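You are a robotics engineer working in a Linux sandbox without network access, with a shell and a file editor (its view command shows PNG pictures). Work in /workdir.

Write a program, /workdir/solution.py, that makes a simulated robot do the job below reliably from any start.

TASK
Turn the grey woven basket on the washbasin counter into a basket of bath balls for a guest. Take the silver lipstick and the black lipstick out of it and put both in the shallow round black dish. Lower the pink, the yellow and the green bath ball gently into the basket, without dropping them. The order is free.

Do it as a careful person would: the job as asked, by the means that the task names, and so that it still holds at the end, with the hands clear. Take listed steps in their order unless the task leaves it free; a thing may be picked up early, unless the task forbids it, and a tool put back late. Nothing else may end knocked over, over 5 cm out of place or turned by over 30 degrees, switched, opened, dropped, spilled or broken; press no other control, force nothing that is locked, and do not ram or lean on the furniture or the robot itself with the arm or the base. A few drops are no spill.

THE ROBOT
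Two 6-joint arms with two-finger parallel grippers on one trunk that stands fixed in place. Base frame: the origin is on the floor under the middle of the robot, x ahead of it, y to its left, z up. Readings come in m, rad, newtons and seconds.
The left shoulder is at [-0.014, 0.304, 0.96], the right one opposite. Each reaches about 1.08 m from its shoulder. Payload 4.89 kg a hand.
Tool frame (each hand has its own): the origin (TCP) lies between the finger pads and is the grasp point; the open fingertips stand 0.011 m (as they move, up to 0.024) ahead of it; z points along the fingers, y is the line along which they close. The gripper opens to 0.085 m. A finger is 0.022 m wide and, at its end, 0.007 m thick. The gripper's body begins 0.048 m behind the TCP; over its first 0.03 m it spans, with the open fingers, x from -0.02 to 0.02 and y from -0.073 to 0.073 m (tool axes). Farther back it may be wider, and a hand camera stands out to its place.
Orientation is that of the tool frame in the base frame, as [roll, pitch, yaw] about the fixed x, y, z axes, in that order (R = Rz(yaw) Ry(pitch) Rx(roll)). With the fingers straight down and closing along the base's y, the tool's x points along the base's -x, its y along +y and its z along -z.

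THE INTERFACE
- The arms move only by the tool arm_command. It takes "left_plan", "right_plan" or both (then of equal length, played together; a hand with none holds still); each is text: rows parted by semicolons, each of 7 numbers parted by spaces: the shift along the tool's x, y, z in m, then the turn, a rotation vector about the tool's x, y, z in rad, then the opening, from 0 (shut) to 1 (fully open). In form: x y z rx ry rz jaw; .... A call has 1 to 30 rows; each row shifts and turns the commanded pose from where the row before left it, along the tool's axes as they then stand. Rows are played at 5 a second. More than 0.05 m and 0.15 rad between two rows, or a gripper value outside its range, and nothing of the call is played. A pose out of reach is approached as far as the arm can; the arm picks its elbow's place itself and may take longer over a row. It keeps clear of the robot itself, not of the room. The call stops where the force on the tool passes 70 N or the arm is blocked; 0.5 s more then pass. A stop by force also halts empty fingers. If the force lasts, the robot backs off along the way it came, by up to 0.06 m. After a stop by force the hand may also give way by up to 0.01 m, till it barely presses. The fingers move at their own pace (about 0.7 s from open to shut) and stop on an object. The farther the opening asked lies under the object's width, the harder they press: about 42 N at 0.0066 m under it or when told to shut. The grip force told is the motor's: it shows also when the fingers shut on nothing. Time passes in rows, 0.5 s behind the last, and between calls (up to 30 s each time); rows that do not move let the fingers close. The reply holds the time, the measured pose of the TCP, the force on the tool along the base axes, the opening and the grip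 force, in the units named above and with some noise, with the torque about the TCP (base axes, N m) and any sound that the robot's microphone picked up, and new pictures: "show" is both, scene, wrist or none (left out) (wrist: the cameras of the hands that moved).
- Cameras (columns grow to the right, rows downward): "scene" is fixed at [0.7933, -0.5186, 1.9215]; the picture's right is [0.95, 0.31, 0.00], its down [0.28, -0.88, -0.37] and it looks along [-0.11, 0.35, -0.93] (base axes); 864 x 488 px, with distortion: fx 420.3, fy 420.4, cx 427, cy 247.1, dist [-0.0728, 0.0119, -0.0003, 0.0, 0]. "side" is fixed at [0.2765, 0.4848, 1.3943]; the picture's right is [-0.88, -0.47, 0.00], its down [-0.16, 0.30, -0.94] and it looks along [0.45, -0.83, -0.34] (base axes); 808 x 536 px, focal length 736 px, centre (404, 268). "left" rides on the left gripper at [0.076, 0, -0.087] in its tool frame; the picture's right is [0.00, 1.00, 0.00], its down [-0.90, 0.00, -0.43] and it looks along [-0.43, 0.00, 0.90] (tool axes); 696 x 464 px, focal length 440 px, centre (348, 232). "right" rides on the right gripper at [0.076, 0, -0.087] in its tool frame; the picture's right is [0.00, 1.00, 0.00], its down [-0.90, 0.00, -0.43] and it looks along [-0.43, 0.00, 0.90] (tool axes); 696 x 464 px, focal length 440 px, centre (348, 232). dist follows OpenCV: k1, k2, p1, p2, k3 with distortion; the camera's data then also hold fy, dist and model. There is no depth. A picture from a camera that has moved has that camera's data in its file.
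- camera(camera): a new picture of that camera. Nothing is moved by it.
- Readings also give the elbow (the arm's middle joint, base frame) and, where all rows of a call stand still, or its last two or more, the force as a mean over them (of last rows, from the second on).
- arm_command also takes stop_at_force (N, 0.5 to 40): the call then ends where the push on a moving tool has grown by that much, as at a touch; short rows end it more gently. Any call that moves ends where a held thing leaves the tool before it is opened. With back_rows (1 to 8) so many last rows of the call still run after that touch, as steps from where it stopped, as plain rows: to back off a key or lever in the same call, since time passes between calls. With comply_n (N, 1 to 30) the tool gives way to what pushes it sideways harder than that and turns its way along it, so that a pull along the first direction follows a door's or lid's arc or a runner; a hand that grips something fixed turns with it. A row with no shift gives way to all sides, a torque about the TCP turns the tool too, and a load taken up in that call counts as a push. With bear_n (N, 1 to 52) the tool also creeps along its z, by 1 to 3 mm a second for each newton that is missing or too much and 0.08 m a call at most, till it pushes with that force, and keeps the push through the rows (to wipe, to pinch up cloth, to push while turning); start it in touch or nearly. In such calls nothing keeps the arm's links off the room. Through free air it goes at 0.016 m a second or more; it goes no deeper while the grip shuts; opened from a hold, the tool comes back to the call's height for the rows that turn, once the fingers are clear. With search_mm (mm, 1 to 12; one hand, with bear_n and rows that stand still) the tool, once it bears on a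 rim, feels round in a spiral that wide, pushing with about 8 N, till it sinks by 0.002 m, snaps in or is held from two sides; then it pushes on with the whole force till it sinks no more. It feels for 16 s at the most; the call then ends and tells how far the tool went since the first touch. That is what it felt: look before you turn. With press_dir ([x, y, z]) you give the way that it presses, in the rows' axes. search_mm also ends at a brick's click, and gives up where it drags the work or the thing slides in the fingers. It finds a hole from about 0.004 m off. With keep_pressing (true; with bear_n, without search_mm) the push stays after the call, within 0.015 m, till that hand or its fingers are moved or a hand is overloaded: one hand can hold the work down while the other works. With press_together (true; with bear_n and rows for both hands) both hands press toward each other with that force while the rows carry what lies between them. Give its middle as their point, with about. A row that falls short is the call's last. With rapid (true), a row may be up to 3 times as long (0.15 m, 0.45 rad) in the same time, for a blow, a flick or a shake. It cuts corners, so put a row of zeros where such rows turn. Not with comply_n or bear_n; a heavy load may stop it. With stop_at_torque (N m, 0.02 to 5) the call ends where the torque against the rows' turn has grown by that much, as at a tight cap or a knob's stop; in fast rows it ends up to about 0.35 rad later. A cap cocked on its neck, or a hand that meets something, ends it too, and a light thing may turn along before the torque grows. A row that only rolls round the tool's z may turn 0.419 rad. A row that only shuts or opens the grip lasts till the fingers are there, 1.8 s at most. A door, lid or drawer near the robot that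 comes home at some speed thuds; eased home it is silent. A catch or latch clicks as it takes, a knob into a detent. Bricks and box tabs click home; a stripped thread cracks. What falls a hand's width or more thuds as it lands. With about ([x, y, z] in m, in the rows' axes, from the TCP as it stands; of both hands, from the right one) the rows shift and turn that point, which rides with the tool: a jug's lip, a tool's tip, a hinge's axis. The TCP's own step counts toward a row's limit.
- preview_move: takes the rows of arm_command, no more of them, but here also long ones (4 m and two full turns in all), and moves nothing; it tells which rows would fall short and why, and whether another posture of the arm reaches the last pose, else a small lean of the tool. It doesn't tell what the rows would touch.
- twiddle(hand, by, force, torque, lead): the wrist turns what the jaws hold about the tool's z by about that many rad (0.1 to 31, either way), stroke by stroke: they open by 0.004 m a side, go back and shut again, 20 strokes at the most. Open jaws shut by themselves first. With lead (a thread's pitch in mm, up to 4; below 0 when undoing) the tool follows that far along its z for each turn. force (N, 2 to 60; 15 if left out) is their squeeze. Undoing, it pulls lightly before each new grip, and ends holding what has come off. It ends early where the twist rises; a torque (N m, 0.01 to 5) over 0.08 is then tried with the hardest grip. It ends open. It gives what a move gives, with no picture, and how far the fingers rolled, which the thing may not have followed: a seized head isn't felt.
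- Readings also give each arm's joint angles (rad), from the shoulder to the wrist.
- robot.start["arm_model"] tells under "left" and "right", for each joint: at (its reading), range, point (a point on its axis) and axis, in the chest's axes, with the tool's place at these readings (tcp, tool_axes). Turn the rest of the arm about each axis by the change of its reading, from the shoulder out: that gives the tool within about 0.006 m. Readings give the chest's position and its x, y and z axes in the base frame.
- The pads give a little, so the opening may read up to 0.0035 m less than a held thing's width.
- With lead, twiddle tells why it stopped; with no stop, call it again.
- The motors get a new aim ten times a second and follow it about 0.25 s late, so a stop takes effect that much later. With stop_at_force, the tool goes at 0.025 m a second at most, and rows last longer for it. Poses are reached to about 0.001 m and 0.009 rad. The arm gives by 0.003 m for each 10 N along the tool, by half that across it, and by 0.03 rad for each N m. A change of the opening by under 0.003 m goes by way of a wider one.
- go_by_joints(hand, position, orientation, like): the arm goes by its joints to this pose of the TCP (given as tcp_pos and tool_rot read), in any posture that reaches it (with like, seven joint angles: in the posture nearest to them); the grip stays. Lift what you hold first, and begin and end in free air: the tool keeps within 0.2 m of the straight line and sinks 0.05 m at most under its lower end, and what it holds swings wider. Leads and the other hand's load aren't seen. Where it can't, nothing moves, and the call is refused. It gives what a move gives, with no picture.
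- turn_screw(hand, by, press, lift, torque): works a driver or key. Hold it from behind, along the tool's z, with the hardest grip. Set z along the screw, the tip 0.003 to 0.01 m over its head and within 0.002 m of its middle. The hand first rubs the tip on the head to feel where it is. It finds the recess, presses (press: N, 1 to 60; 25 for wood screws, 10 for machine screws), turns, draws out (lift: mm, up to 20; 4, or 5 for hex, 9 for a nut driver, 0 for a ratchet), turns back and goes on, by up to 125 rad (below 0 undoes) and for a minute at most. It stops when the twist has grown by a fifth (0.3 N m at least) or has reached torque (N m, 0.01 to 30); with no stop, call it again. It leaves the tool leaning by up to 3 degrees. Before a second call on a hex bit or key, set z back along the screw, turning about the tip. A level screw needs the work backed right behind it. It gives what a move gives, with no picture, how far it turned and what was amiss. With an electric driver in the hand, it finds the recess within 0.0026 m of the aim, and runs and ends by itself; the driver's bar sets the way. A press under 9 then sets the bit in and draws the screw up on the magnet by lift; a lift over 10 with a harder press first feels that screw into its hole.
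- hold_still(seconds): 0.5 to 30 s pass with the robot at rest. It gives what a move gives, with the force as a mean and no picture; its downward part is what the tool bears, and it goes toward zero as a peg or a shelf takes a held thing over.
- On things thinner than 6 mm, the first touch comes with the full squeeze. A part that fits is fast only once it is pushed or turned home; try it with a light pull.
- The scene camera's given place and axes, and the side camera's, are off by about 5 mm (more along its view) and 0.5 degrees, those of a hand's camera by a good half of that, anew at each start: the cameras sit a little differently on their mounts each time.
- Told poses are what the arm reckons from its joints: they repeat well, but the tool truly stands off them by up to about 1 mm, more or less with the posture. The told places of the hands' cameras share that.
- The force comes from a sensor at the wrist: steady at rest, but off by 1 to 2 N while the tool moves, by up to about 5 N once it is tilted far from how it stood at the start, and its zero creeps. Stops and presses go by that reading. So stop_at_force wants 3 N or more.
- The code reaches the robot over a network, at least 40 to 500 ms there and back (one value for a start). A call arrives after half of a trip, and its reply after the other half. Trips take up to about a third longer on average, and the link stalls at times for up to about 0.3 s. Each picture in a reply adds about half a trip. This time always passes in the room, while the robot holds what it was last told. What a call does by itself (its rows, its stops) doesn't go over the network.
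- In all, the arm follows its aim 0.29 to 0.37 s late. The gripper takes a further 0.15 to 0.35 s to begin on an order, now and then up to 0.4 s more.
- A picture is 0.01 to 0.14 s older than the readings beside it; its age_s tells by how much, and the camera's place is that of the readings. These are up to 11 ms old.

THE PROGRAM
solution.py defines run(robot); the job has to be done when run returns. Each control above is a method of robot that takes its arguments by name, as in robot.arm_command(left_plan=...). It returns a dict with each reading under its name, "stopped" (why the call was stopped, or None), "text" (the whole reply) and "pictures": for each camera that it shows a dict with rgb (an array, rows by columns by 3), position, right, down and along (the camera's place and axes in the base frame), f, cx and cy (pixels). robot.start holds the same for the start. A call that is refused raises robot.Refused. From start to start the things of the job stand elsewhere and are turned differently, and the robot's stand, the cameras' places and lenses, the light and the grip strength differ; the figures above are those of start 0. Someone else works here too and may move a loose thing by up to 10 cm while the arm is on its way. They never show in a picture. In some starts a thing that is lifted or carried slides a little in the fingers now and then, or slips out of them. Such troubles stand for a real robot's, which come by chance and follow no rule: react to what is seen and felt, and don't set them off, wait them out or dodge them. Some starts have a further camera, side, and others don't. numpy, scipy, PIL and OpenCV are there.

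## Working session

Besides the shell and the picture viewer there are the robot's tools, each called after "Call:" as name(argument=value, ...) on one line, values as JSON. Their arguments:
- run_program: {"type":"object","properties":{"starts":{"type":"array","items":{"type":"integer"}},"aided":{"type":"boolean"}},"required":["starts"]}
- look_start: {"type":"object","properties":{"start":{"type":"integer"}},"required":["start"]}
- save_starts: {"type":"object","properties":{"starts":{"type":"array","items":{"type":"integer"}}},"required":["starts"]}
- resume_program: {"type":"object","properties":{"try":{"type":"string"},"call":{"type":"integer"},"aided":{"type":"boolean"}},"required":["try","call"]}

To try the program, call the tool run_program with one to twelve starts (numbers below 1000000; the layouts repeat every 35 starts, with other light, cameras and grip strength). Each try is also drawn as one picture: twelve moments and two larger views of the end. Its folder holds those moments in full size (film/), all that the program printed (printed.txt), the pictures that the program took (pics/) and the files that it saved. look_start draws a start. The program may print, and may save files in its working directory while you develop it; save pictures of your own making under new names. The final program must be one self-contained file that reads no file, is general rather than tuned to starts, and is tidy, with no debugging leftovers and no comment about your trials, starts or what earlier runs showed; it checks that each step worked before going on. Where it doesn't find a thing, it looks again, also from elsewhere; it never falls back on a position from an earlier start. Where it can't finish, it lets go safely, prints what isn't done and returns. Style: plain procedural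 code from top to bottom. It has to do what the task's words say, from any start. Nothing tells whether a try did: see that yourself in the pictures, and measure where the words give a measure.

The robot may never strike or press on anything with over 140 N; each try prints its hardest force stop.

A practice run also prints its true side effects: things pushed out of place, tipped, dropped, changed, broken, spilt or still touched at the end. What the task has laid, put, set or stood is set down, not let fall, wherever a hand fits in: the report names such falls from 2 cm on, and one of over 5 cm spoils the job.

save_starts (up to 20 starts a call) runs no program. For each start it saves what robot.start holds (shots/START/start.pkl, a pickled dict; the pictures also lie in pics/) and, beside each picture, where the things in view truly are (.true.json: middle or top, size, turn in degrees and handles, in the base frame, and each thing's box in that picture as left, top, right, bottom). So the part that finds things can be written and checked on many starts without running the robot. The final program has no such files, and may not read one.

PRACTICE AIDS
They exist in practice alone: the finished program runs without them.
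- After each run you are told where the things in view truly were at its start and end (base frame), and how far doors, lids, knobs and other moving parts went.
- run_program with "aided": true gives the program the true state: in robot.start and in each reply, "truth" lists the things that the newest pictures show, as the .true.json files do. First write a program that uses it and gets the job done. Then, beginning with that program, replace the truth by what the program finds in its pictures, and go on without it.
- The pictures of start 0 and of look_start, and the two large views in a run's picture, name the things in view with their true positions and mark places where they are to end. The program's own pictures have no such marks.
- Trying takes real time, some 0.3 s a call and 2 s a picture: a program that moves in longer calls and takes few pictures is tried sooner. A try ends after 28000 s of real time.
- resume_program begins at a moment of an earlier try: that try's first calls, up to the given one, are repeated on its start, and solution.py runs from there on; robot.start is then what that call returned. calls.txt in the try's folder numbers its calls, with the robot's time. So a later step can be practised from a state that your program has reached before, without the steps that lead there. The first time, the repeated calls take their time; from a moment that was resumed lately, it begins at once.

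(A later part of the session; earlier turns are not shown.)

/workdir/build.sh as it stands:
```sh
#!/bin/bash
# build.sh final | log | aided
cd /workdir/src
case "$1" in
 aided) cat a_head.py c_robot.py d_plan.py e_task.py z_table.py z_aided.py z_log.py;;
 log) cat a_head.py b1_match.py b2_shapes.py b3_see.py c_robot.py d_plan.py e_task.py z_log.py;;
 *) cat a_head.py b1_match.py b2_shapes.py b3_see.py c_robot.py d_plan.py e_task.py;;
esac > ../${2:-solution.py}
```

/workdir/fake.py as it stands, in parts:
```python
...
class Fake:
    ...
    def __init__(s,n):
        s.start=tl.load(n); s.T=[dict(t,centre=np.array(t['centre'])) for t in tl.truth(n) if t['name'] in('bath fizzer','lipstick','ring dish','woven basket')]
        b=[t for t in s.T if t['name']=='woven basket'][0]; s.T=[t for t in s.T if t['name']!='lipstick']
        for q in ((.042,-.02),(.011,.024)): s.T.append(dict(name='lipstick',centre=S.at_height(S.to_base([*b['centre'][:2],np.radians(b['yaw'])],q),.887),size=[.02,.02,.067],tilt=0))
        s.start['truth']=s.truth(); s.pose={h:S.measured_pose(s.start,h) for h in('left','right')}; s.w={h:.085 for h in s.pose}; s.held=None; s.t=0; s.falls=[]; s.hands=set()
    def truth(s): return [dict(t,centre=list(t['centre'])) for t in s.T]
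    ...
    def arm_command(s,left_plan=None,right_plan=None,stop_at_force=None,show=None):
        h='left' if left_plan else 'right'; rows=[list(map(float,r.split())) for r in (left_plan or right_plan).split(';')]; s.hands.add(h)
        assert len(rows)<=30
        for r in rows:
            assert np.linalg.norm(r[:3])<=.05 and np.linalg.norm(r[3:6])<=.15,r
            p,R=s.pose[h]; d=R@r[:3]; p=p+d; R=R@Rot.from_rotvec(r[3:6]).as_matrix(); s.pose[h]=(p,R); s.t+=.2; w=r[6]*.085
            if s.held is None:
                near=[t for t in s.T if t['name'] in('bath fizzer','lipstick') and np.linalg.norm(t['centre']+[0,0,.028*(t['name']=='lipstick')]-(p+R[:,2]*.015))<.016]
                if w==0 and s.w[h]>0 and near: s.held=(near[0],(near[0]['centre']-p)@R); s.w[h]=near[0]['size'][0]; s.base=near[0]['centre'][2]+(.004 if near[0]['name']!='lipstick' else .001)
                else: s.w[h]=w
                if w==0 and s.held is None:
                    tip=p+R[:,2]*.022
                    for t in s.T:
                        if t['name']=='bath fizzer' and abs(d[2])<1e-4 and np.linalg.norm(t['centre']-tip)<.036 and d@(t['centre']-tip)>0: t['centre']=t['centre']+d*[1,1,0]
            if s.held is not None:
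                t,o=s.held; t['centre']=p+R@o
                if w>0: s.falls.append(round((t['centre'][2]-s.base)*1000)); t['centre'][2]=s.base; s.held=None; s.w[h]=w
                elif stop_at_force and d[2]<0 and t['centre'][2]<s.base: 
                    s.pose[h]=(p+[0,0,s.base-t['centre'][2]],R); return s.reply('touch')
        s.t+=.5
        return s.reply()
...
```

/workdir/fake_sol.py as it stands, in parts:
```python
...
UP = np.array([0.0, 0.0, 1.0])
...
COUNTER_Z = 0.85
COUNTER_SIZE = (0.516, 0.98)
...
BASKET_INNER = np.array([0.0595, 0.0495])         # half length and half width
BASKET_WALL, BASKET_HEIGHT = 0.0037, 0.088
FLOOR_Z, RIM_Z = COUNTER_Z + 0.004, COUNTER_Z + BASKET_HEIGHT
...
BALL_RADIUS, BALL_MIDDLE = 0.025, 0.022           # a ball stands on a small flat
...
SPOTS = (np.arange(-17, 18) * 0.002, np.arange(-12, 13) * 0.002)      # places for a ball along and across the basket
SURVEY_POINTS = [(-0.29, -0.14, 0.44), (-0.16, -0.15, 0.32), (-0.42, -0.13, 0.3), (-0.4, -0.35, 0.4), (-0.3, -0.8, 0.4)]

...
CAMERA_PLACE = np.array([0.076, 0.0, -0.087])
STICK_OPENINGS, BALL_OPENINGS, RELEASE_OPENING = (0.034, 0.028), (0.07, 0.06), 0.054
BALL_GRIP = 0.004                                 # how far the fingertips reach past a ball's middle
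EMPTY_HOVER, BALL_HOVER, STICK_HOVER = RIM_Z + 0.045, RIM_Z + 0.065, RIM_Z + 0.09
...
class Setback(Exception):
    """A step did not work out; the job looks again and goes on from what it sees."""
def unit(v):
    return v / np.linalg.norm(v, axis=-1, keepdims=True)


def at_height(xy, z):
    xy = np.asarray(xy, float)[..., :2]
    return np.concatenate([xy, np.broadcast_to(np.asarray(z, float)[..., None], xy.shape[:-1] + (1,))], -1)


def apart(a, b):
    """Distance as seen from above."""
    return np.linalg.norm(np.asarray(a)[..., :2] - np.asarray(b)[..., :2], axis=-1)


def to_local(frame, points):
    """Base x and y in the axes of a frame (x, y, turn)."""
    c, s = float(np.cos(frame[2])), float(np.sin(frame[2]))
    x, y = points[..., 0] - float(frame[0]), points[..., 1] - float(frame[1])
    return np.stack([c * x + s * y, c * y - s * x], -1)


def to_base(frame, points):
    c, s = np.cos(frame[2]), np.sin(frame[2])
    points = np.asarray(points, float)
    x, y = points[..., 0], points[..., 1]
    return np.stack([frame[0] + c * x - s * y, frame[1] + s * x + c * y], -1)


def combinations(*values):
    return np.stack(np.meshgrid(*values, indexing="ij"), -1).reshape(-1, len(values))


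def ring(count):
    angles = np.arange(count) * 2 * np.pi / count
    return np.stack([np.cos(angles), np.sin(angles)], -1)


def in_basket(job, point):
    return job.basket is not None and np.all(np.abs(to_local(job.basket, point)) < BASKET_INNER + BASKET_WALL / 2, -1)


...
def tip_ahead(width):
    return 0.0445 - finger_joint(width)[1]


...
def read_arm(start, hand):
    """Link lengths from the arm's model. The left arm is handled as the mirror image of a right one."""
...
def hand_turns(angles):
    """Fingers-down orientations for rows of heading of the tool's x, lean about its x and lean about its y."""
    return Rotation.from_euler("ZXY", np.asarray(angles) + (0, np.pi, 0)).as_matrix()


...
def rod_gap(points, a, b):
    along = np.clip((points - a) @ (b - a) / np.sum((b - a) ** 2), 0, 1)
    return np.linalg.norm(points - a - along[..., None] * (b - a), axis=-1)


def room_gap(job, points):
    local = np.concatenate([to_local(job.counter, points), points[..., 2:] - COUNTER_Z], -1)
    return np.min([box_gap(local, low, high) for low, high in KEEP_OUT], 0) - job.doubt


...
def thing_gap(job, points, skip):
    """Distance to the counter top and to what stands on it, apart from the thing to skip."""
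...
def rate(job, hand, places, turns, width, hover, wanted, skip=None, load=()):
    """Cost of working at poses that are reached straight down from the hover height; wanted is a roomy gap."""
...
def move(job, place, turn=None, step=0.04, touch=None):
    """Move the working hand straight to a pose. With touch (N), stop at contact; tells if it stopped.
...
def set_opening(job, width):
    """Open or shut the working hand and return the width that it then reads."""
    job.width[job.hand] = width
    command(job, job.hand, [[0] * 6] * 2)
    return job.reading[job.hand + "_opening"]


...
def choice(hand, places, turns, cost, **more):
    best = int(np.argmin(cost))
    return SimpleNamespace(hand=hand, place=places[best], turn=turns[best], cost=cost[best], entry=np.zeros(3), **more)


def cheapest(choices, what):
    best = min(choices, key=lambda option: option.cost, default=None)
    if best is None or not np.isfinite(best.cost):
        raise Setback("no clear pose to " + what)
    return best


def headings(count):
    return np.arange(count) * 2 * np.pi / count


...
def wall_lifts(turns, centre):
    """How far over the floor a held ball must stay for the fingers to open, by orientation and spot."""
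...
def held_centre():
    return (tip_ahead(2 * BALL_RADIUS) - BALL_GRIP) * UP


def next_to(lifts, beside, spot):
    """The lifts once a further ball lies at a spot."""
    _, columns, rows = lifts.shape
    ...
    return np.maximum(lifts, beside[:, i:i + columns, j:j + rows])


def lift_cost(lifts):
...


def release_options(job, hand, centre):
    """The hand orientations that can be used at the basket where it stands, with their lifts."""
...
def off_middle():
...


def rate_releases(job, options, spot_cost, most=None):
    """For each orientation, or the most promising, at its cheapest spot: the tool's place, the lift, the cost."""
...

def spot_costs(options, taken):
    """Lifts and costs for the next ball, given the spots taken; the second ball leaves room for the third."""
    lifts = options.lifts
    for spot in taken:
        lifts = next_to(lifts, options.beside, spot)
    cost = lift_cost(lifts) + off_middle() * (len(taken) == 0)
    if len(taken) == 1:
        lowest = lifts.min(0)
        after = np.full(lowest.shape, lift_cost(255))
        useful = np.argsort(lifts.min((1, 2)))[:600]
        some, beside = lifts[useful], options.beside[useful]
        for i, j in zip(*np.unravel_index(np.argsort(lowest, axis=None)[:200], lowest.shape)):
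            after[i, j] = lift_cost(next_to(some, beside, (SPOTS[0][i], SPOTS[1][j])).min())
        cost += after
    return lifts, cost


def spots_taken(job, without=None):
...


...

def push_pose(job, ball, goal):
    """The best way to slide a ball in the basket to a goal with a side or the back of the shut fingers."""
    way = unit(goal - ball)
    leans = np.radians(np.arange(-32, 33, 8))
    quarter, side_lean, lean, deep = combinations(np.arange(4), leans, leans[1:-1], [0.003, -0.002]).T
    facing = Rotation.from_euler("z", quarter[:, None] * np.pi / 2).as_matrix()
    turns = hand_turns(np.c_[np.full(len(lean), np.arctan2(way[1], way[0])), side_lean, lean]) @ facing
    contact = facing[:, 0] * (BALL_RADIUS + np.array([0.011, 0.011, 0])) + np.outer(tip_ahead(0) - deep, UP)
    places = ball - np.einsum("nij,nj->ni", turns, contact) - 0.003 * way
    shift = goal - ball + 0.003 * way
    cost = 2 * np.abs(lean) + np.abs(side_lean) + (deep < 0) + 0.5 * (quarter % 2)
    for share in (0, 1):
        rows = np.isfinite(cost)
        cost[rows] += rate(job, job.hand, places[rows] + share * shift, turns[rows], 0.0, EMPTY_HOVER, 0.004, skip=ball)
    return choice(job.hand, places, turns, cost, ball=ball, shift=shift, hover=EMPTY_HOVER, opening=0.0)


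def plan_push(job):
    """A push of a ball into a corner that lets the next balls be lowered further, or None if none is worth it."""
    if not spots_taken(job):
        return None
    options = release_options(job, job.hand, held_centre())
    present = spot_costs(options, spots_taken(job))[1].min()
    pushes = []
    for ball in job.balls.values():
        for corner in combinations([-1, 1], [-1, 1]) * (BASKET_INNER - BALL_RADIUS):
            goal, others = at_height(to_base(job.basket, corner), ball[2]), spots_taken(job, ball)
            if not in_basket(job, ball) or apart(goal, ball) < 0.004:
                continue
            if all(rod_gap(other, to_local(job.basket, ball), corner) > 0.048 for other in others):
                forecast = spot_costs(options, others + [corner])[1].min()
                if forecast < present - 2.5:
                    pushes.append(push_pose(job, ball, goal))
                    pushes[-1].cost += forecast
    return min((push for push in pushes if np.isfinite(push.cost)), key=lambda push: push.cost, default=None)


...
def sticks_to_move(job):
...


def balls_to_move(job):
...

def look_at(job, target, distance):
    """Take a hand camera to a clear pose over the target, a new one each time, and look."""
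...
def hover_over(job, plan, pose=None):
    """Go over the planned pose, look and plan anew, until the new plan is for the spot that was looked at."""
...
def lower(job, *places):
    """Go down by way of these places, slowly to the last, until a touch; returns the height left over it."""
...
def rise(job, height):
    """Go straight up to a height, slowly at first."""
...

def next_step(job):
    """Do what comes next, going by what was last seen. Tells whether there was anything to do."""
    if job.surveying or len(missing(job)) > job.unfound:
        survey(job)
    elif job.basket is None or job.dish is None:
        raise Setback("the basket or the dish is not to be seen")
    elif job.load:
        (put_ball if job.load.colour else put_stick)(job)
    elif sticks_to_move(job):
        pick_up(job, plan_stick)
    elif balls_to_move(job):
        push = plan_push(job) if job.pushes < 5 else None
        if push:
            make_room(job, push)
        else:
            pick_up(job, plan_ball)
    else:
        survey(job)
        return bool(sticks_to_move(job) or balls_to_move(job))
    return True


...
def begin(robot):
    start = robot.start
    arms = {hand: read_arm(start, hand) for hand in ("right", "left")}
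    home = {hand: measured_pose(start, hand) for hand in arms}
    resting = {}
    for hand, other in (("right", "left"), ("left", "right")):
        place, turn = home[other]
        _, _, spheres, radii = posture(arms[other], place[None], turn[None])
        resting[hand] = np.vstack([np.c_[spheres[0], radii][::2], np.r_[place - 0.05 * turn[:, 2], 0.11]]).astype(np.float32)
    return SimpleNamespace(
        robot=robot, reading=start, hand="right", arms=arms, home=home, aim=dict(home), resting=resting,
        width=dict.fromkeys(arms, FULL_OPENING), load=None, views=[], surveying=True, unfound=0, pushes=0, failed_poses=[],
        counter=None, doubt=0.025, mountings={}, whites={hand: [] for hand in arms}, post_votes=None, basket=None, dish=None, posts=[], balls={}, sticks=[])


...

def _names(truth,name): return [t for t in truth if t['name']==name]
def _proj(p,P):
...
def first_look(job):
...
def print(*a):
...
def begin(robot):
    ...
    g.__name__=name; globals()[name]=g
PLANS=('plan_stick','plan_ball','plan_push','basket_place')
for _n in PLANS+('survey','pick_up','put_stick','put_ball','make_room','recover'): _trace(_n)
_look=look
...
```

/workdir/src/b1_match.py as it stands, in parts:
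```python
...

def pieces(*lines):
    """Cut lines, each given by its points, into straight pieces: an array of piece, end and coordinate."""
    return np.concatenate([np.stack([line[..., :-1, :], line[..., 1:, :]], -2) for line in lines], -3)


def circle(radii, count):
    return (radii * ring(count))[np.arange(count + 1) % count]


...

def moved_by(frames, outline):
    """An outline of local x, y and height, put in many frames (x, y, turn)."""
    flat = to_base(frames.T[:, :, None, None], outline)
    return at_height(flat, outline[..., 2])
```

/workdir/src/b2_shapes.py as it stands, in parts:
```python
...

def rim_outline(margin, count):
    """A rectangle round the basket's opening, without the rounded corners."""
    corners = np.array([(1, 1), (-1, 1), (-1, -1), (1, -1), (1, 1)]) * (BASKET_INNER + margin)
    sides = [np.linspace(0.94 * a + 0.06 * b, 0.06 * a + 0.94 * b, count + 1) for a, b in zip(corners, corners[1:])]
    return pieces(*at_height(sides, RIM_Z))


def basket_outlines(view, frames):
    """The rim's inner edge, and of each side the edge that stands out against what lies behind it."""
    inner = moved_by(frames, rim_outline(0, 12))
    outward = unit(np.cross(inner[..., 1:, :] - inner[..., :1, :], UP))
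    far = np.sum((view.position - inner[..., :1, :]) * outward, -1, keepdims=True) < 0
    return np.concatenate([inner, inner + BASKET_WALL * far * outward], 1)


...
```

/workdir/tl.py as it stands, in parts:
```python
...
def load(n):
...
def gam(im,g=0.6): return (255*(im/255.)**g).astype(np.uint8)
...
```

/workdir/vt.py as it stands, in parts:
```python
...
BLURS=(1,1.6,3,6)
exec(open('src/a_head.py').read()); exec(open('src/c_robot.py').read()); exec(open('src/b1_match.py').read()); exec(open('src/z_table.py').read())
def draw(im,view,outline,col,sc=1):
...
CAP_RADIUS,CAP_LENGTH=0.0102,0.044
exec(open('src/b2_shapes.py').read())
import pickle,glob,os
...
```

```bash
cd /workdir; cat > t_shift.py <<'EOF'
import sys, time, numpy as np, fake, fake_sol as S
from fake_sol import *
from builtins import print
def forecast(job,hand):
    o=release_options(job,hand,held_centre()); best=(99,)
    for corner in combinations([-1,1],[-1,1])*(BASKET_INNER-BALL_RADIUS):
        lifts,cost=spot_costs(o,[corner]); k=np.unravel_index(cost.argmin(),cost.shape)
        l3=next_to(lifts,o.beside,(SPOTS[0][k[1]],SPOTS[1][k[2]])).min()
        best=min(best,(round(float(cost.min()),1),lifts[k]//4,l3//4))
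    return '%4.1f/%2d/%2d'%best if len(best)>1 else '    --    ',len(o.turns)
for n in map(int,sys.argv[1:]):
    f=fake.Fake(n); job=S.begin(f); S.first_look(job); job.sticks=[]; job.balls={}; b=job.basket.copy()
    for hand in ('right','left') if n==28 else ('right',):
        print(n,hand,'here',forecast(job,hand))
        for turn in (0,-22,22):
            row=[]
            for d in [(0,0),*ring(8)*.038]:
                job.basket=np.r_[to_base([*b[:2],job.counter[2]],d),b[2]+np.radians(turn)]; row.append(forecast(job,hand)[0])
            print('  turn %3d'%turn,' '.join(row),flush=True)
        job.basket=b
EOF
echo "cols: stay, +u, +u+v, +v, -u+v, -u, -u-v, -v, +u-v"; (python t_shift.py 4 33 10 > /tmp/f1.txt 2>&1 & python t_shift.py 28 3 > /tmp/f2.txt 2>&1; wait); cat /tmp/f1.txt /tmp/f2.txt | grep -v layout
```

```text
cols: stay, +u, +u+v, +v, -u+v, -u, -u-v, -v, +u-v
4 right here ('12.7/11/18', 149)
  turn   0 12.7/11/18 12.7/11/18 27.9/21/23 39.4/21/31 27.9/21/23 12.7/11/18  5.8/ 8/12  5.8/ 8/12  5.8/ 8/12
  turn -22 12.7/11/18 12.7/11/18 27.9/21/23 57.8/20/41 27.9/21/23 12.7/11/18  5.8/ 8/12  5.8/ 8/12  5.8/ 8/12
  turn  22 12.7/11/18 12.7/11/18 31.2/17/28 57.8/20/41 31.2/17/28 12.7/11/18  5.8/ 8/12  5.8/ 8/12  5.8/ 8/12
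33 right here ('22.4/12/25', 224)
  turn   0 22.4/12/25 28.3/10/30 28.3/10/30 28.3/10/30 19.1/ 8/25 13.2/ 8/20 13.2/ 8/20 18.5/ 8/24 24.4/13/26
  turn -22 15.1/11/20 27.0/11/29 30.0/10/31 24.3/ 8/28 11.2/ 6/19  9.0/ 6/16  9.0/ 6/16 11.2/ 6/19 24.3/ 8/28
  turn  22 21.7/12/25 28.3/10/30 28.3/10/30 26.8/13/28 19.1/ 8/25 13.2/ 8/20 11.8/ 8/19 16.8/ 8/23 26.7/15/27
10 right here (' 5.8/ 8/12', 402)
  turn   0  5.8/ 8/12 11.2/11/16 11.2/11/16 13.5/ 8/20  5.8/ 8/12  5.8/ 8/12  5.8/ 8/12  5.8/ 8/12  5.8/ 8/12
  turn -22  5.8/ 8/12 13.5/ 8/20 13.5/ 8/20 13.2/ 8/20  8.2/ 8/15  5.8/ 8/12  5.8/ 8/12  5.8/ 8/12  7.6/ 6/15
  turn  22  5.8/ 8/12 12.7/11/18 12.7/11/18  8.2/ 8/15  5.8/ 8/12  5.8/ 8/12  5.8/ 8/12  5.8/ 8/12  5.8/ 8/12
28 right here ('57.8/20/41', 1)
  turn   0 57.8/20/41 57.8/20/41 57.8/20/41 57.8/20/41 57.8/20/41 38.0/19/31 35.1/15/32 38.0/19/31 57.8/20/41
  turn -22 57.8/20/41 57.8/20/41 57.8/20/41 57.8/20/41 57.8/20/41 67.6/21/44 52.0/18/39 57.8/20/41 57.8/20/41
  turn  22 57.8/20/41 57.8/20/41 57.8/20/41 57.8/20/41 57.8/20/41 36.3/17/31 31.7/18/28 36.3/17/31 57.8/20/41
28 left here ('67.6/21/44', 4)
  turn   0 67.6/21/44 67.6/21/44 57.8/20/41 57.8/20/41 57.8/20/41 67.6/21/44 43.3/11/37 34.9/13/32 43.3/11/37
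  turn -22 67.6/21/44 67.6/21/44 57.8/20/41 57.8/20/41 57.8/20/41 67.6/21/44 32.7/10/32 28.3/10/30 40.3/15/35
  turn  22 60.5/18/42 57.8/20/41 57.8/20/41 57.8/20/41 57.8/20/41 67.6/21/44 32.7/10/32 28.3/10/30 32.7/10/32
3 right here ('11.2/11/16', 293)
  turn   0 11.2/11/16 12.7/11/18 16.8/11/21 13.5/ 8/20 11.2/11/16  5.8/ 8/12  5.8/ 8/12  5.8/ 8/12 11.2/11/16
  turn -22 11.2/ 6/19 15.1/11/20 24.3/ 8/28 20.7/24/13 11.8/ 8/19  7.6/ 6/15  5.8/ 8/12  7.6/ 6/15 11.9/11/17
  turn  22  6.4/ 6/13 13.5/ 8/20 18.7/12/22 12.7/11/18  5.8/ 8/12  5.8/ 8/12  5.8/ 8/12  5.8/ 8/12 12.7/11/18
```

```bash
cd /workdir; python - <<'EOF'
import tl,cv2,numpy as np, fake_sol as S
from builtins import print
s=tl.load(28); print(list(s['pictures'])); m=s['arm_model']['left']
for k in ('at','range','point','axis'): print(k,np.round(m[k],3).tolist())
print(S.read_arm(s,'left'))
ims=[cv2.resize(tl.gam(p['rgb'],.7),(780,480)) for k,p in s['pictures'].items()]
while len(ims)<4: ims.append(ims[0]*0)
cv2.imwrite('v/p.png',np.vstack([np.hstack(ims[:2]),np.hstack(ims[2:])])[...,::-1])
EOF
```

```text
['scene', 'right', 'left', 'side']
at [-0.199, -0.249, 0.0, 1.387, 1.139, 1.571, -0.2]
range [[-2.967, 2.967], [-1.658, 1.955], [0.0, 0.0], [0.035, 2.862], [-1.152, 4.765], [-2.967, 2.967], [-3.054, 3.054]]
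point [[0.06, 0.42, 0.0], [0.087, 0.285, 0.0], [0.087, 0.285, 0.0], [-0.041, 0.392, 0.412], [0.307, 0.463, 0.576], [0.332, 0.338, 0.576], [0.431, 0.358, 0.477]]
axis [[0.0, 0.0, -1.0], [-0.198, 0.98, 0.0], [0.0, 0.0, 0.0], [-0.198, 0.98, 0.0], [0.198, -0.98, 0.0], [0.98, 0.198, 0.002], [-0.001, -0.0, 1.0]]
namespace(mirror=array([ 1., -1.,  1.]), base=array([ 0.0599, -0.4199,  0.96  ]), upper_offset=np.float64(0.13802645999999996), fore_offset=np.float64(0.006976319999999957), wrist_offset=np.float64(0.13401754), upper=np.float64(0.4249321095737402), fore=np.float64(0.3920126783664018), wrist=np.float64(0.10004599), tool=np.float64(0.24204572), limits=array([[-2.96706,  2.96706],
       [-1.65806,  1.95477],
       [ 0.03491,  2.86234],
       [-1.15192,  4.76475],
       [-2.96706,  2.96706],
       [-3.05433,  3.05433]]))
```

View /workdir/v/p.png

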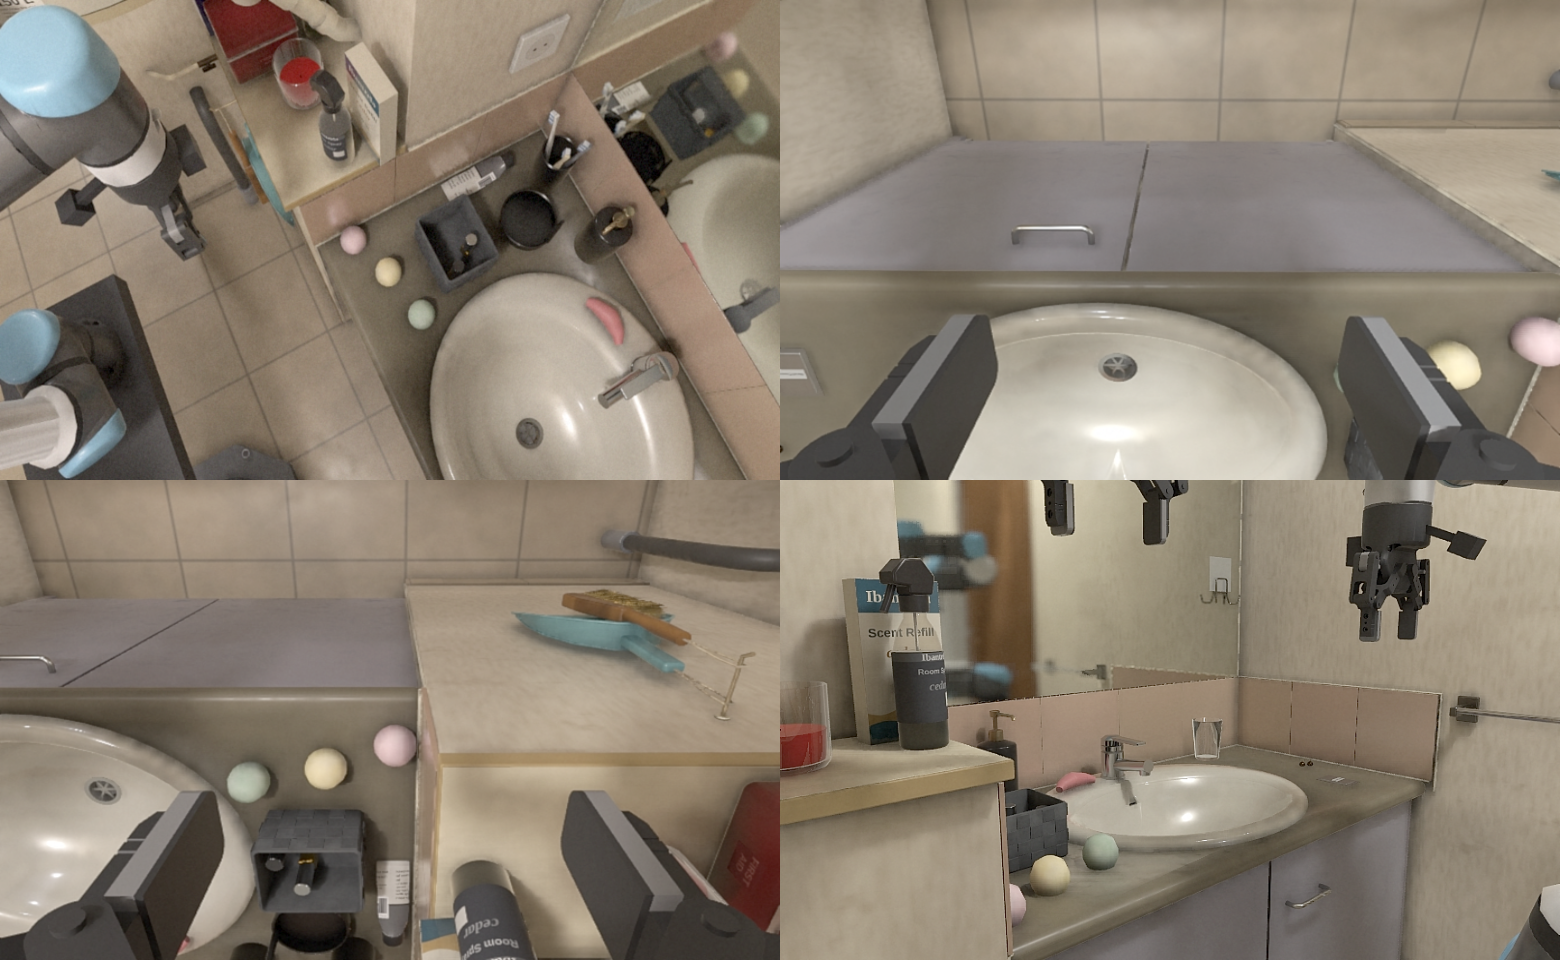

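```bash
cd /workdir; cat > t_lean.py <<'EOF'
import sys, numpy as np, fake, fake_sol as S
from fake_sol import *
from builtins import print
A=combinations(headings(60), np.radians(np.arange(-36,37,6)), np.radians(np.arange(-48,49,8))); T=hand_turns(A)
L=np.concatenate([wall_lifts(t,held_centre()) for t in np.array_split(T,10)]); m=L.min((1,2))//4
lean=np.degrees(np.arccos(-T[:,2,2]*.99999)); d=np.degrees(np.arctan2(np.abs(T[:,1,2]),np.abs(T[:,0,2])))
print('lean \\ dir from long axis 0..90')
for a in range(0,55,6): print(a,[int(m[(abs(lean-a)<3)&(abs(d-b)<7.5)].min(initial=99)) for b in range(0,91,15)])
for n in (28,33):
    f=fake.Fake(n); job=S.begin(f); S.first_look(job); job.sticks=[]; job.balls={}; b=job.basket.copy()
    for hand in ('left','right'):
      for shift in ((0,0),(-.027,-.027),(0,-.038),(-.038,0)):
        job.basket=b+(*shift,0)
        rows=np.flatnonzero(m<30); o=SimpleNamespace(hand=hand,centre=held_centre(),turns=Rotation.from_euler('z',b[2]).as_matrix()@T[rows],lifts=L[rows])
        places,lift,cost=rate_releases(job,o,lift_cost(o.lifts)+off_middle()); ok=np.isfinite(cost)
        k=np.argsort(np.where(ok,lift,9))[:3]
        print(n,hand,shift,ok.sum(),[(int(lift[i]*1e3),np.degrees(A[rows[i]]).round().astype(int).tolist(),(to_local(job.basket,places[i]+o.turns[i]@o.centre)*1e3).round().astype(int).tolist()) for i in k if ok[i]])
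EOF
python t_lean.py | grep -v layout
```

```text
lean \ dir from long axis 0..90
0 [16, 16, 0, 16, 22, 24, 23]
6 [15, 15, 0, 15, 1, 18, 17]
12 [8, 5, 5, 14, 12, 8, 5]
18 [21, 10, 6, 13, 5, 12, 10]
24 [18, 22, 18, 13, 10, 13, 19]
30 [21, 20, 28, 23, 18, 18, 24]
36 [24, 28, 25, 32, 25, 22, 23]
42 [34, 31, 33, 32, 23, 25, 29]
48 [39, 37, 40, 39, 35, 32, 35]
54 [50, 53, 56, 56, 53, 49, 60]
28 left (0, 0) 58 [(20, [222, -24, 16], [-28, 12]), (20, [42, 24, -16], [-28, 12]), (21, [222, -18, 24], [-28, 2])]
28 left (-0.027, -0.027) 200 [(13, [312, -12, -16], [-20, 2]), (13, [228, -12, 16], [-20, -2]), (13, [132, 12, 16], [-20, 2])]
28 left (0, -0.038) 280 [(10, [306, -12, -16], [-22, 0]), (10, [54, 12, -16], [-22, 0]), (10, [234, -12, 16], [-22, 0])]
28 left (-0.038, 0) 66 [(20, [318, -24, -16], [-28, -12]), (20, [222, -24, 16], [-28, 12]), (20, [138, 24, 16], [-28, -12])]
28 right (0, 0) 8 [(23, [294, 0, -40], [-18, 22]), (25, [276, -12, -32], [-18, 0]), (25, [96, 12, 32], [-18, 0])]
28 right (-0.027, -0.027) 150 [(15, [300, -6, -24], [-20, 8]), (17, [294, -6, -24], [-18, 4]), (17, [288, -6, -24], [-16, 0])]
28 right (0, -0.038) 85 [(19, [258, -18, -24], [-16, 12]), (19, [78, 18, 24], [-16, 12]), (20, [294, 0, -32], [-14, 16])]
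28 right (-0.038, 0) 84 [(19, [258, -18, -24], [-16, 12]), (19, [78, 18, 24], [-16, 12]), (20, [114, 0, 32], [-14, 16])]
33 left (0, 0) 0 []
33 left (-0.027, -0.027) 0 []
33 left (0, -0.038) 0 []
33 left (-0.038, 0) 0 []
33 right (0, 0) 679 [(5, [306, 12, 0], [12, 8]), (5, [126, -12, 0], [12, 8]), (5, [234, 6, -8], [10, 2])]
33 right (-0.027, -0.027) 1118 [(0, [126, 0, 0], [0, 0]), (0, [234, 0, 0], [0, 0]), (0, [306, 0, 0], [0, 0])]
33 right (0, -0.038) 893 [(0, [126, -6, 0], [6, 4]), (0, [306, 6, 0], [6, 4]), (0, [234, 6, 0], [6, -4])]
33 right (-0.038, 0) 1047 [(0, [126, 0, 0], [0, 0]), (0, [126, -6, 0], [6, 4]), (0, [234, 0, 0], [0, 0])]
```

```bash
cd /workdir; cat > ed.py <<'EOF'
def sub(f,a,b):
    f='/workdir/src/'+f; s=open(f).read(); assert s.count(a)==1,(f,a,s.count(a)); open(f,'w').write(s.replace(a,b))
def cut(f,a,b,new):
    f='/workdir/src/'+f; s=open(f).read(); assert s.count(a)==1,(f,a,s.count(a)); i=s.index(a); j=s.index(b,i+1) if b else len(s); open(f,'w').write(s[:i]+new+s[j:])
EOF
python - <<'EOF'
from ed import *
sub('a_head.py',"SURVEY_POINTS =","CORNER_SPOTS = np.array([(1, 1), (1, -1), (-1, 1), (-1, -1)]) * (BASKET_INNER - BALL_RADIUS)\nSURVEY_POINTS =")
sub('d_plan.py',"""        after = np.full(lowest.shape, lift_cost(255))
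""","""        pushed = min(next_to(lifts, options.beside, spot).min() for spot in CORNER_SPOTS if apart(spot, taken[0]) > 0.045)
        after = np.full(lowest.shape, lift_cost(pushed) + 4)
""")
sub('d_plan.py',"after[i, j] = lift_cost(next_to(some, beside, (SPOTS[0][i], SPOTS[1][j])).min())","after[i, j] = min(after[i, j], lift_cost(next_to(some, beside, (SPOTS[0][i], SPOTS[1][j])).min()))")
sub('d_plan.py',"for corner in combinations([-1, 1], [-1, 1]) * (BASKET_INNER - BALL_RADIUS):","for corner in CORNER_SPOTS:")
open('src/d_plan.py','a').write('''

def basket_outlook(job):
    """The cost of the heights from which three balls would be let go into the basket where it stands."""
    best = np.inf
    for hand in job.arms:
        if best > 9:
            options = release_options(job, hand, held_centre())
            later = min(spot_costs(options, [corner])[1].min() for corner in CORNER_SPOTS)
            best = min(best, lift_cost(options.lifts.min()) + later)
    return best


def carried_along(job, goal, points):
    """Where points that move with the basket come to lie when it is slid to the goal."""
    return at_height(to_base(goal, to_local(job.basket, points)), points[..., 2])


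def with_basket_at(job, goal):
    """What the counter would be like with the basket slid to the goal, leaving out what is in it."""
    balls = {colour: job.balls[colour] for colour in balls_to_move(job)}
    sticks = [stick for stick in job.sticks if not in_basket(job, stick.mean(0))]
    return SimpleNamespace(**{**vars(job), "basket": goal, "balls": balls, "sticks": sticks})


def can_slide(job, goal):
    """Whether the basket can be slid to the goal, and then leaves room to take the balls."""
    after = with_basket_at(job, goal)
    frames = np.linspace(job.basket, goal, 4)
    walls = at_height(moved_by(frames, rim_outline(BASKET_WALL, 12))[:, :, 0], COUNTER_Z + 0.015)
    gaps = np.minimum(thing_gap(after, walls, goal), room_gap(job, walls) - 0.03)
    gaps = np.minimum(gaps, to_local(job.counter, walls)[..., 0] + COUNTER_SIZE[0] - 0.01)
    for ball in after.balls.values():
        gaps = np.minimum(gaps, apart(walls, ball) - BALL_RADIUS - 0.012)
    return np.all(gaps[1:] > np.minimum(gaps[0] - 0.001, 0.003))


def better_basket_place(job):
    """A place near its own where the hand gets lower into the basket, or None if none is worth the move."""
    best, lowest = None, basket_outlook(job) - 3
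    if lowest < 6:
        return None
    for distance, heading, turn in combinations([0.02, 0.033], headings(12), [0, -0.33, 0.33]):
        goal = job.basket_home + (distance * np.cos(heading), distance * np.sin(heading), turn)
        effort = 20 * distance + 2 * abs(turn)
        if effort + 5 < lowest and can_slide(job, goal):
            cost = effort + basket_outlook(with_basket_at(job, goal))
            if cost < lowest and np.isfinite(rim_grasp(job, goal).cost):
                best, lowest = goal, cost
    return best


def rim_grasp(job, goal):
    """The best grasp of the basket's wall with which to slide it to the goal."""
    quarter, flip, along, lean = combinations(range(4), [0, 2], [-0.03, 0, 0.03], np.radians(range(-40, 41, 10))).T
    heading = job.basket[2] + (quarter + 1 + flip) * np.pi / 2
    turns = hand_turns(np.c_[heading, 0 * lean, lean])
    wall = BASKET_INNER[quarter.astype(int) % 2] + BASKET_WALL / 2
    grips = to_base((*job.basket[:2], job.basket[2] + quarter * np.pi / 2), np.c_[wall, along])
    places = at_height(grips, RIM_Z - 0.014) - tip_ahead(BASKET_WALL) * turns[:, :, 2]
    ends = carried_along(job, goal, places), Rotation.from_euler("z", goal[2] - job.basket[2]).as_matrix() @ turns
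    cost = 2 * np.abs(lean) + 20 * np.abs(along) + (0 if can_slide(job, goal) else np.inf)
    grasps = []
    for hand in job.arms:
        total = cost + rate(job, hand, places, turns, RIM_OPENING, EMPTY_HOVER, 0.005)
        total += rate(with_basket_at(job, goal), hand, *ends, RIM_OPENING, EMPTY_HOVER, 0.005)
        end = tuple(part[np.argmin(total)] for part in ends)
        grasps.append(choice(hand, places, turns, total, hover=EMPTY_HOVER, opening=RIM_OPENING, end=end))
    return min(grasps, key=lambda grasp: grasp.cost)
''')
sub('a_head.py',"STICK_OPENINGS, BALL_OPENINGS, RELEASE_OPENING = (0.034, 0.028), (0.07, 0.06), 0.054","STICK_OPENINGS, BALL_OPENINGS = (0.034, 0.028), (0.07, 0.06)\nRELEASE_OPENING, RIM_OPENING = 0.054, 0.018")
sub('e_task.py',"def next_step(job):",'''def shift_basket(job):
    """Slide the basket a little by its wall, if the hand can't get low enough into it where it stands."""
    job.shifts += 1
    goal = better_basket_place(job)
    if goal is not None:
        grasp = hover_over(job, lambda: cheapest([rim_grasp(job, goal)], "slide the basket"))
        if lower(job, grasp.place + 0.004 * UP, grasp.place) > 0.002:
            raise Setback("the fingers met something at the basket's wall")
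        gripped = 0.001 < set_opening(job, 0.0) < 0.01
        stopped = not gripped or move(job, grasp.end[0] + 0.001 * UP, grasp.end[1], step=0.003, touch=12)
        if not stopped:
            for thing in [*job.sticks, *job.balls.values()]:
                if np.all(in_basket(job, thing)):
                    thing[:] = carried_along(job, goal, thing)
            job.basket = goal
        set_opening(job, grasp.opening)
        if stopped:
            raise Setback("the basket could not be slid")
        rise(job, grasp.hover)
        look_at(job, at_height(job.basket, RIM_Z), 0.22)
    job.shifts = 2


def next_step(job):''')
sub('e_task.py',"""    elif sticks_to_move(job):
""","""    elif job.basket_home is None or apart(job.basket, job.basket_home) > 0.05:
        job.basket_home, job.shifts = job.basket, 0
    elif job.shifts < 2 and balls_to_move(job):
        shift_basket(job)
    elif sticks_to_move(job):
""")
sub('e_task.py',"pushes=0,","pushes=0, shifts=0, basket_home=None,")
sub('z_log.py',"'make_room',","'make_room','shift_basket',")
sub('z_log.py',"PLANS=('plan_stick',","_bb=better_basket_place\ndef better_basket_place(job):\n    t=time.process_time(); g=_bb(job); print('    outlook %.1f'%basket_outlook(job),'' if g is None else 'shift %s -> %.1f'%((g-job.basket).round(3),basket_outlook(with_basket_at(job,g))),'%.0fs'%(time.process_time()-t)); return g\nPLANS=('plan_stick',")
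s=open('fake.py').read()
s=s.replace("""            if s.held is None:
                near=""","""            b=[t for t in s.T if t['name']=='woven basket'][0]; fr=[*b['centre'][:2],np.radians(b['yaw'])]; tip=p+R[:,2]*.022
            if w==0 and s.held is None and (s.rim or s.w[h]>0 and tip[2]<.935 and abs(np.max(np.abs(S.to_local(fr,tip))-S.BASKET_INNER)-.002)<.004):
                s.rim=True; s.w[h]=.003; Q=R@Rot.from_rotvec(r[3:6]).as_matrix().T; Q=R@Q.T
                for t in s.T:
                    if t is b or np.all(np.abs(S.to_local(fr,t['centre']))<S.BASKET_INNER): z=t['centre'][2]; t['centre']=p+Q@(t['centre']-(p-d)); t['centre'][2]=z
                b['yaw']+=np.degrees(np.arctan2(Q[1,0],Q[0,0])); continue
            s.rim=False
            if s.held is None:
                near=""").replace("s.held=None; s.t=0;","s.held=None; s.rim=False; s.t=0;")
open('fake.py','w').write(s)
sub('z_aided.py',"def _names(",open('src/b1_match.py').read().split('def pieces')[1].split('def circle')[0].join(['def pieces','']) + 'def moved_by'+open('src/b1_match.py').read().split('def moved_by')[1]+'def rim_outline'+open('src/b2_shapes.py').read().split('def rim_outline')[1].split('def basket_outlines')[0]+"def _names(")
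EOF
./build.sh aided fake_sol.py; (python fake.py 0 4 3 > /tmp/f1.txt 2>&1 & python fake.py 28 33 10 > /tmp/f2.txt 2>&1; wait); cut -c1-250 /tmp/f1.txt /tmp/f2.txt; grep -H outlook /tmp/fake_{0,3,4,10,28,33}.txt
```

```text
0 cpu 11 sim 83 {'right'} falls [0, 0, 0] [] ValueError: min() iterable argument is empty
4 cpu 10 sim 98 {'right'} falls [0, 0, 0] [] ValueError: min() iterable argument is empty
3 cpu 24 sim 379 {'right'} falls [0, 0, 0, 0, 34, 39] ["the ball could not be lowered nearer than 34 mm to the basket's floor", "the ball could not be lowered nearer than 34 mm to the basket's floor", "the ball could not be lowered nearer than 34 mm 
28 cpu 34 sim 383 {'left', 'right'} falls [0, 0, 0, 13, 35, 42] ["the ball could not be lowered nearer than 35 mm to the basket's floor", "the ball could not be lowered nearer than 35 mm to the basket's floor", "the ball could not be lowered nearer t
33 cpu 14 sim 259 {'right'} falls [0, 0, 0, 0, 5, 29] ["the ball could not be lowered nearer than 29 mm to the basket's floor", "the ball could not be lowered nearer than 29 mm to the basket's floor", "the ball could not be lowered nearer than 29 mm 
10 cpu 8 sim 104 {'right'} falls [0, 0, 0, 0] [] ValueError: min() iterable argument is empty
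/tmp/fake_0.txt:    outlook 5.2  2s
/tmp/fake_3.txt:    outlook 12.0 shift [-0.01   0.017  0.   ] -> 5.2 4s
/tmp/fake_4.txt:    outlook 10.3 shift [-0.017 -0.01   0.   ] -> 5.2 3s
/tmp/fake_10.txt:    outlook 6.3  0s
/tmp/fake_28.txt:    outlook 37.3 shift [-0.01  -0.017  0.33 ] -> 25.2 19s
/tmp/fake_33.txt:    outlook 7.1  0s
```

```bash
cd /workdir; for n in 3 33 28; do echo "--- $n"; grep -E "==|plan_push|basket |Setb" /tmp/fake_$n.txt | cut -c1-140 | uniq | sed -n '/plan_ball/,$p' | head -22; done
```

```text
--- 3
== pick_up plan_ball
    basket [ 7.9000e-01  7.7000e-02 -9.0007e+01] balls in []
== put_ball
    basket [ 7.9000e-01  7.7000e-02 -9.0007e+01] balls in []
    basket [ 7.9000e-01  7.7000e-02 -9.0007e+01] balls in [[-6.0, 4.0, np.float64(0.876)]]
== pick_up plan_ball
    basket [ 7.9000e-01  7.7000e-02 -9.0007e+01] balls in [[-6.0, 4.0, np.float64(0.876)]]
== put_ball
    basket [ 7.9000e-01  7.7000e-02 -9.0007e+01] balls in [[-6.0, 4.0, np.float64(0.876)]]
== recover 
Setback: the ball could not be lowered nearer than 34 mm to the basket's floor
== survey
    basket [ 7.9000e-01  7.7000e-02 -9.0007e+01] balls in [[-6.0, 4.0, np.float64(0.876)]]
== put_ball
    basket [ 7.9000e-01  7.7000e-02 -9.0007e+01] balls in [[-6.0, 4.0, np.float64(0.876)]]
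== recover 
Setback: the ball could not be lowered nearer than 34 mm to the basket's floor
== survey
    basket [ 7.9000e-01  7.7000e-02 -9.0007e+01] balls in [[-6.0, 4.0, np.float64(0.876)]]
== put_ball
    basket [ 7.9000e-01  7.7000e-02 -9.0007e+01] balls in [[-6.0, 4.0, np.float64(0.876)]]
== recover 
--- 33
== pick_up plan_ball
    basket [ 8.6000e-01 -3.0000e-03  1.7001e+01] balls in []
== put_ball
    basket [ 8.6000e-01 -3.0000e-03  1.7001e+01] balls in []
    basket [ 8.6000e-01 -3.0000e-03  1.7001e+01] balls in [[8.0, 10.0, np.float64(0.876)]]
    plan_push right [0.895  0.0032 0.9108] lean 18 cost 9.03   0.5s
== make_room 
    basket [ 8.6000e-01 -3.0000e-03  1.7001e+01] balls in [[8.0, 10.0, np.float64(0.876)]]
    plan_push right [0.895  0.0032 0.9108] lean 18 cost 8.19   0.4s
    basket [ 8.6000e-01 -3.0000e-03  1.7001e+01] balls in [[-37.0, 25.0, np.float64(0.876)]]
== pick_up plan_ball
    basket [ 8.6000e-01 -3.0000e-03  1.7001e+01] balls in [[-37.0, 25.0, np.float64(0.876)]]
== put_ball
    basket [ 8.6000e-01 -3.0000e-03  1.7001e+01] balls in [[-37.0, 25.0, np.float64(0.876)]]
    basket [ 8.6000e-01 -3.0000e-03  1.7001e+01] balls in [[-37.0, 25.0, np.float64(0.876)], [20.0, 14.0, np.float64(0.876)]]
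== pick_up plan_ball
    basket [ 8.6000e-01 -3.0000e-03  1.7001e+01] balls in [[-37.0, 25.0, np.float64(0.876)], [20.0, 14.0, np.float64(0.876)]]
== put_ball
    basket [ 8.6000e-01 -3.0000e-03  1.7001e+01] balls in [[-37.0, 25.0, np.float64(0.876)], [20.0, 14.0, np.float64(0.876)]]
== recover 
Setback: the ball could not be lowered nearer than 29 mm to the basket's floor
== survey
--- 28
== pick_up plan_ball
    basket [  0.79    0.243 -71.098] balls in []
== put_ball
    basket [  0.79    0.243 -71.098] balls in []
    basket [  0.79    0.243 -71.098] balls in [[-22.0, 12.0, np.float64(0.876)]]
== pick_up plan_ball
    basket [  0.79    0.243 -71.098] balls in [[-22.0, 12.0, np.float64(0.876)]]
== put_ball
    basket [  0.79    0.243 -71.098] balls in [[-22.0, 12.0, np.float64(0.876)]]
== recover 
Setback: the ball could not be lowered nearer than 35 mm to the basket's floor
== survey
    basket [  0.79    0.243 -71.098] balls in [[-22.0, 12.0, np.float64(0.876)]]
== put_ball
    basket [  0.79    0.243 -71.098] balls in [[-22.0, 12.0, np.float64(0.876)]]
== recover 
Setback: the ball could not be lowered nearer than 35 mm to the basket's floor
== survey
    basket [  0.79    0.243 -71.098] balls in [[-22.0, 12.0, np.float64(0.876)]]
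== put_ball
    basket [  0.79    0.243 -71.098] balls in [[-22.0, 12.0, np.float64(0.876)]]
== recover 
```

```bash
cd /workdir; cat > t_dbg.py <<'EOF'
import sys, numpy as np, fake, fake_sol as S
from fake_sol import *
from builtins import print
f=fake.Fake(3); job=S.begin(f); S.first_look(job); job.sticks=[]; job.basket=np.array([.79,.077,np.radians(-90)]); job.balls={'pink':at_height(to_base(job.basket,(-.006,.004)),.876)}
o=release_options(job,'right',held_centre()); print(len(o.turns),spot_costs(o,spots_taken(job))[1].min(), spot_costs(o,spots_taken(job))[0].min()/4)
for c in CORNER_SPOTS: print(c,spot_costs(o,[c])[1].min(),push_pose(job,job.balls['pink'],at_height(to_base(job.basket,c),.876)).cost)
EOF
python t_dbg.py
```

```text
layout 3
273 71.086815 34.75
[0.0345 0.0245] 6.3472223 inf
[ 0.0345 -0.0245] 5.1753473 inf
[-0.0345  0.0245] 12.0 inf
[-0.0345 -0.0245] 8.001736 inf
```

```bash
cd /workdir; python - <<'EOF'
from ed import *
cut('d_plan.py','def push_pose','def plan_push','''def push_pose(job, ball, goal):
    """The best way to slide a ball in the basket to a goal with a side or the back of the shut fingers."""
    way, leans = unit(goal - ball), np.radians(np.arange(-32, 33, 8))
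    quarter, askew, side_lean, lean, high = combinations(range(4), [0, -0.3, 0.3], leans, leans, [-0.002, 0.006]).T
    facing = Rotation.from_euler("z", quarter[:, None] * np.pi / 2).as_matrix()
    turns = hand_turns(np.c_[np.arctan2(way[1], way[0]) + askew, side_lean, lean]) @ facing
    contact = facing[:, 0] * (BALL_RADIUS + np.array([0.011, 0.011, 0])) + np.outer(tip_ahead(0) + high, UP)
    places = ball - np.einsum("nij,nj->ni", turns, contact) - 0.003 * way
    shift = goal - ball + 0.003 * way
    cost = 2 * np.abs(lean) + np.abs(side_lean) + 2 * np.abs(askew) + (high > 0) + 0.5 * (quarter % 2)
    for share in (0, 1):
        rows = np.isfinite(cost)
        cost[rows] += rate(job, job.hand, places[rows] + share * shift, turns[rows], 0.0, EMPTY_HOVER, 0.004, skip=ball)
    return choice(job.hand, places, turns, cost, ball=ball, shift=shift, hover=EMPTY_HOVER, opening=0.0)


''')
sub('d_plan.py',"""        pushed = min(next_to(lifts, options.beside, spot).min() for spot in CORNER_SPOTS if apart(spot, taken[0]) > 0.045)
        after = np.full(lowest.shape, lift_cost(pushed) + 4)
""","""        after = np.full(lowest.shape, lift_cost(255))
        for corner in CORNER_SPOTS:
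            pushable = can_push(combinations(*SPOTS), corner, taken[0]).reshape(after.shape)
            after[pushable] = np.minimum(after[pushable], lift_cost(next_to(lifts, options.beside, corner).min()) + 4)
""")
sub('d_plan.py',"def spot_costs(",'''def can_push(spots, corner, other):
    """Whether a ball at a spot has a free way to a corner past another ball, and room for the fingers behind it."""
    way = corner - spots
    along = np.clip(np.sum((other - spots) * way, -1) / np.sum(way ** 2, -1), 0, 1)
    fingers = spots - (BALL_RADIUS + 0.011) * unit(way)
    free = (apart(spots + along[..., None] * way, other) > 0.047) & (apart(fingers, other) > 0.04)
    return free & np.all(np.abs(fingers) < BASKET_INNER - 0.016, -1)


def spot_costs(''')
sub('d_plan.py',"if all(rod_gap(other, to_local(job.basket, ball), corner) > 0.048 for other in others):","if all(can_push(to_local(job.basket, ball), corner, other) for other in others):")
EOF
./build.sh aided fake_sol.py; cat > t_dbg.py <<'EOF'
import sys, time, numpy as np, fake, fake_sol as S
from fake_sol import *
from builtins import print
for n,hand,b,spot in ((3,'right',(.79,.077,-90),(-.006,.004)),(28,'left',(.79,.243,-71),(-.022,.012)),(28,'right',(.79,.243,-71),(-.022,.012)),(28,'left',(.79,.243,-90),(-.022,0)),(33,'right',(.86,-.003,17),(.008,.01))):
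    f=fake.Fake(n); job=S.begin(f); S.first_look(job); job.hand=hand; job.sticks=[]; job.basket=np.array([*b[:2],np.radians(b[2])]); job.balls={'pink':at_height(to_base(job.basket,spot),.876)}
    o=release_options(job,hand,held_centre()); print(n,hand,len(o.turns),spot_costs(o,spots_taken(job))[1].min()); t=time.time()
    for c in CORNER_SPOTS: print('  ',c,'%.1f %.1f'%(spot_costs(o,[c])[1].min(),push_pose(job,job.balls['pink'],at_height(to_base(job.basket,c),.876)).cost),'%.1fs'%(time.time()-t))
EOF
python t_dbg.py | grep -v layout
```

```text
3 right 273 76.88368
   [0.0345 0.0245] 9.2 3.5 0.1s
   [ 0.0345 -0.0245] 6.6 5.2 0.2s
   [-0.0345  0.0245] 14.6 inf 0.3s
   [-0.0345 -0.0245] 13.1 4.1 0.4s
28 left 13 83.265625
   [0.0345 0.0245] 37.6 inf 0.1s
   [ 0.0345 -0.0245] 29.4 inf 0.1s
   [-0.0345  0.0245] 61.8 inf 0.2s
   [-0.0345 -0.0245] 49.9 inf 0.2s
28 right 11 86.765625
   [0.0345 0.0245] 40.0 inf 0.0s
   [ 0.0345 -0.0245] 26.9 inf 0.0s
   [-0.0345  0.0245] 66.0 inf 0.1s
   [-0.0345 -0.0245] 47.1 inf 0.1s
28 left 12 105.125
   [0.0345 0.0245] 35.5 inf 0.1s
   [ 0.0345 -0.0245] 35.5 inf 0.1s
   [-0.0345  0.0245] 72.5 inf 0.2s
   [-0.0345 -0.0245] 72.5 inf 0.3s
33 right 224 74.5434
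   [0.0345 0.0245] 26.4 inf 0.1s
   [ 0.0345 -0.0245] 24.7 inf 0.2s
   [-0.0345  0.0245] 9.2 2.5 0.3s
   [-0.0345 -0.0245] 9.2 5.8 0.4s
```

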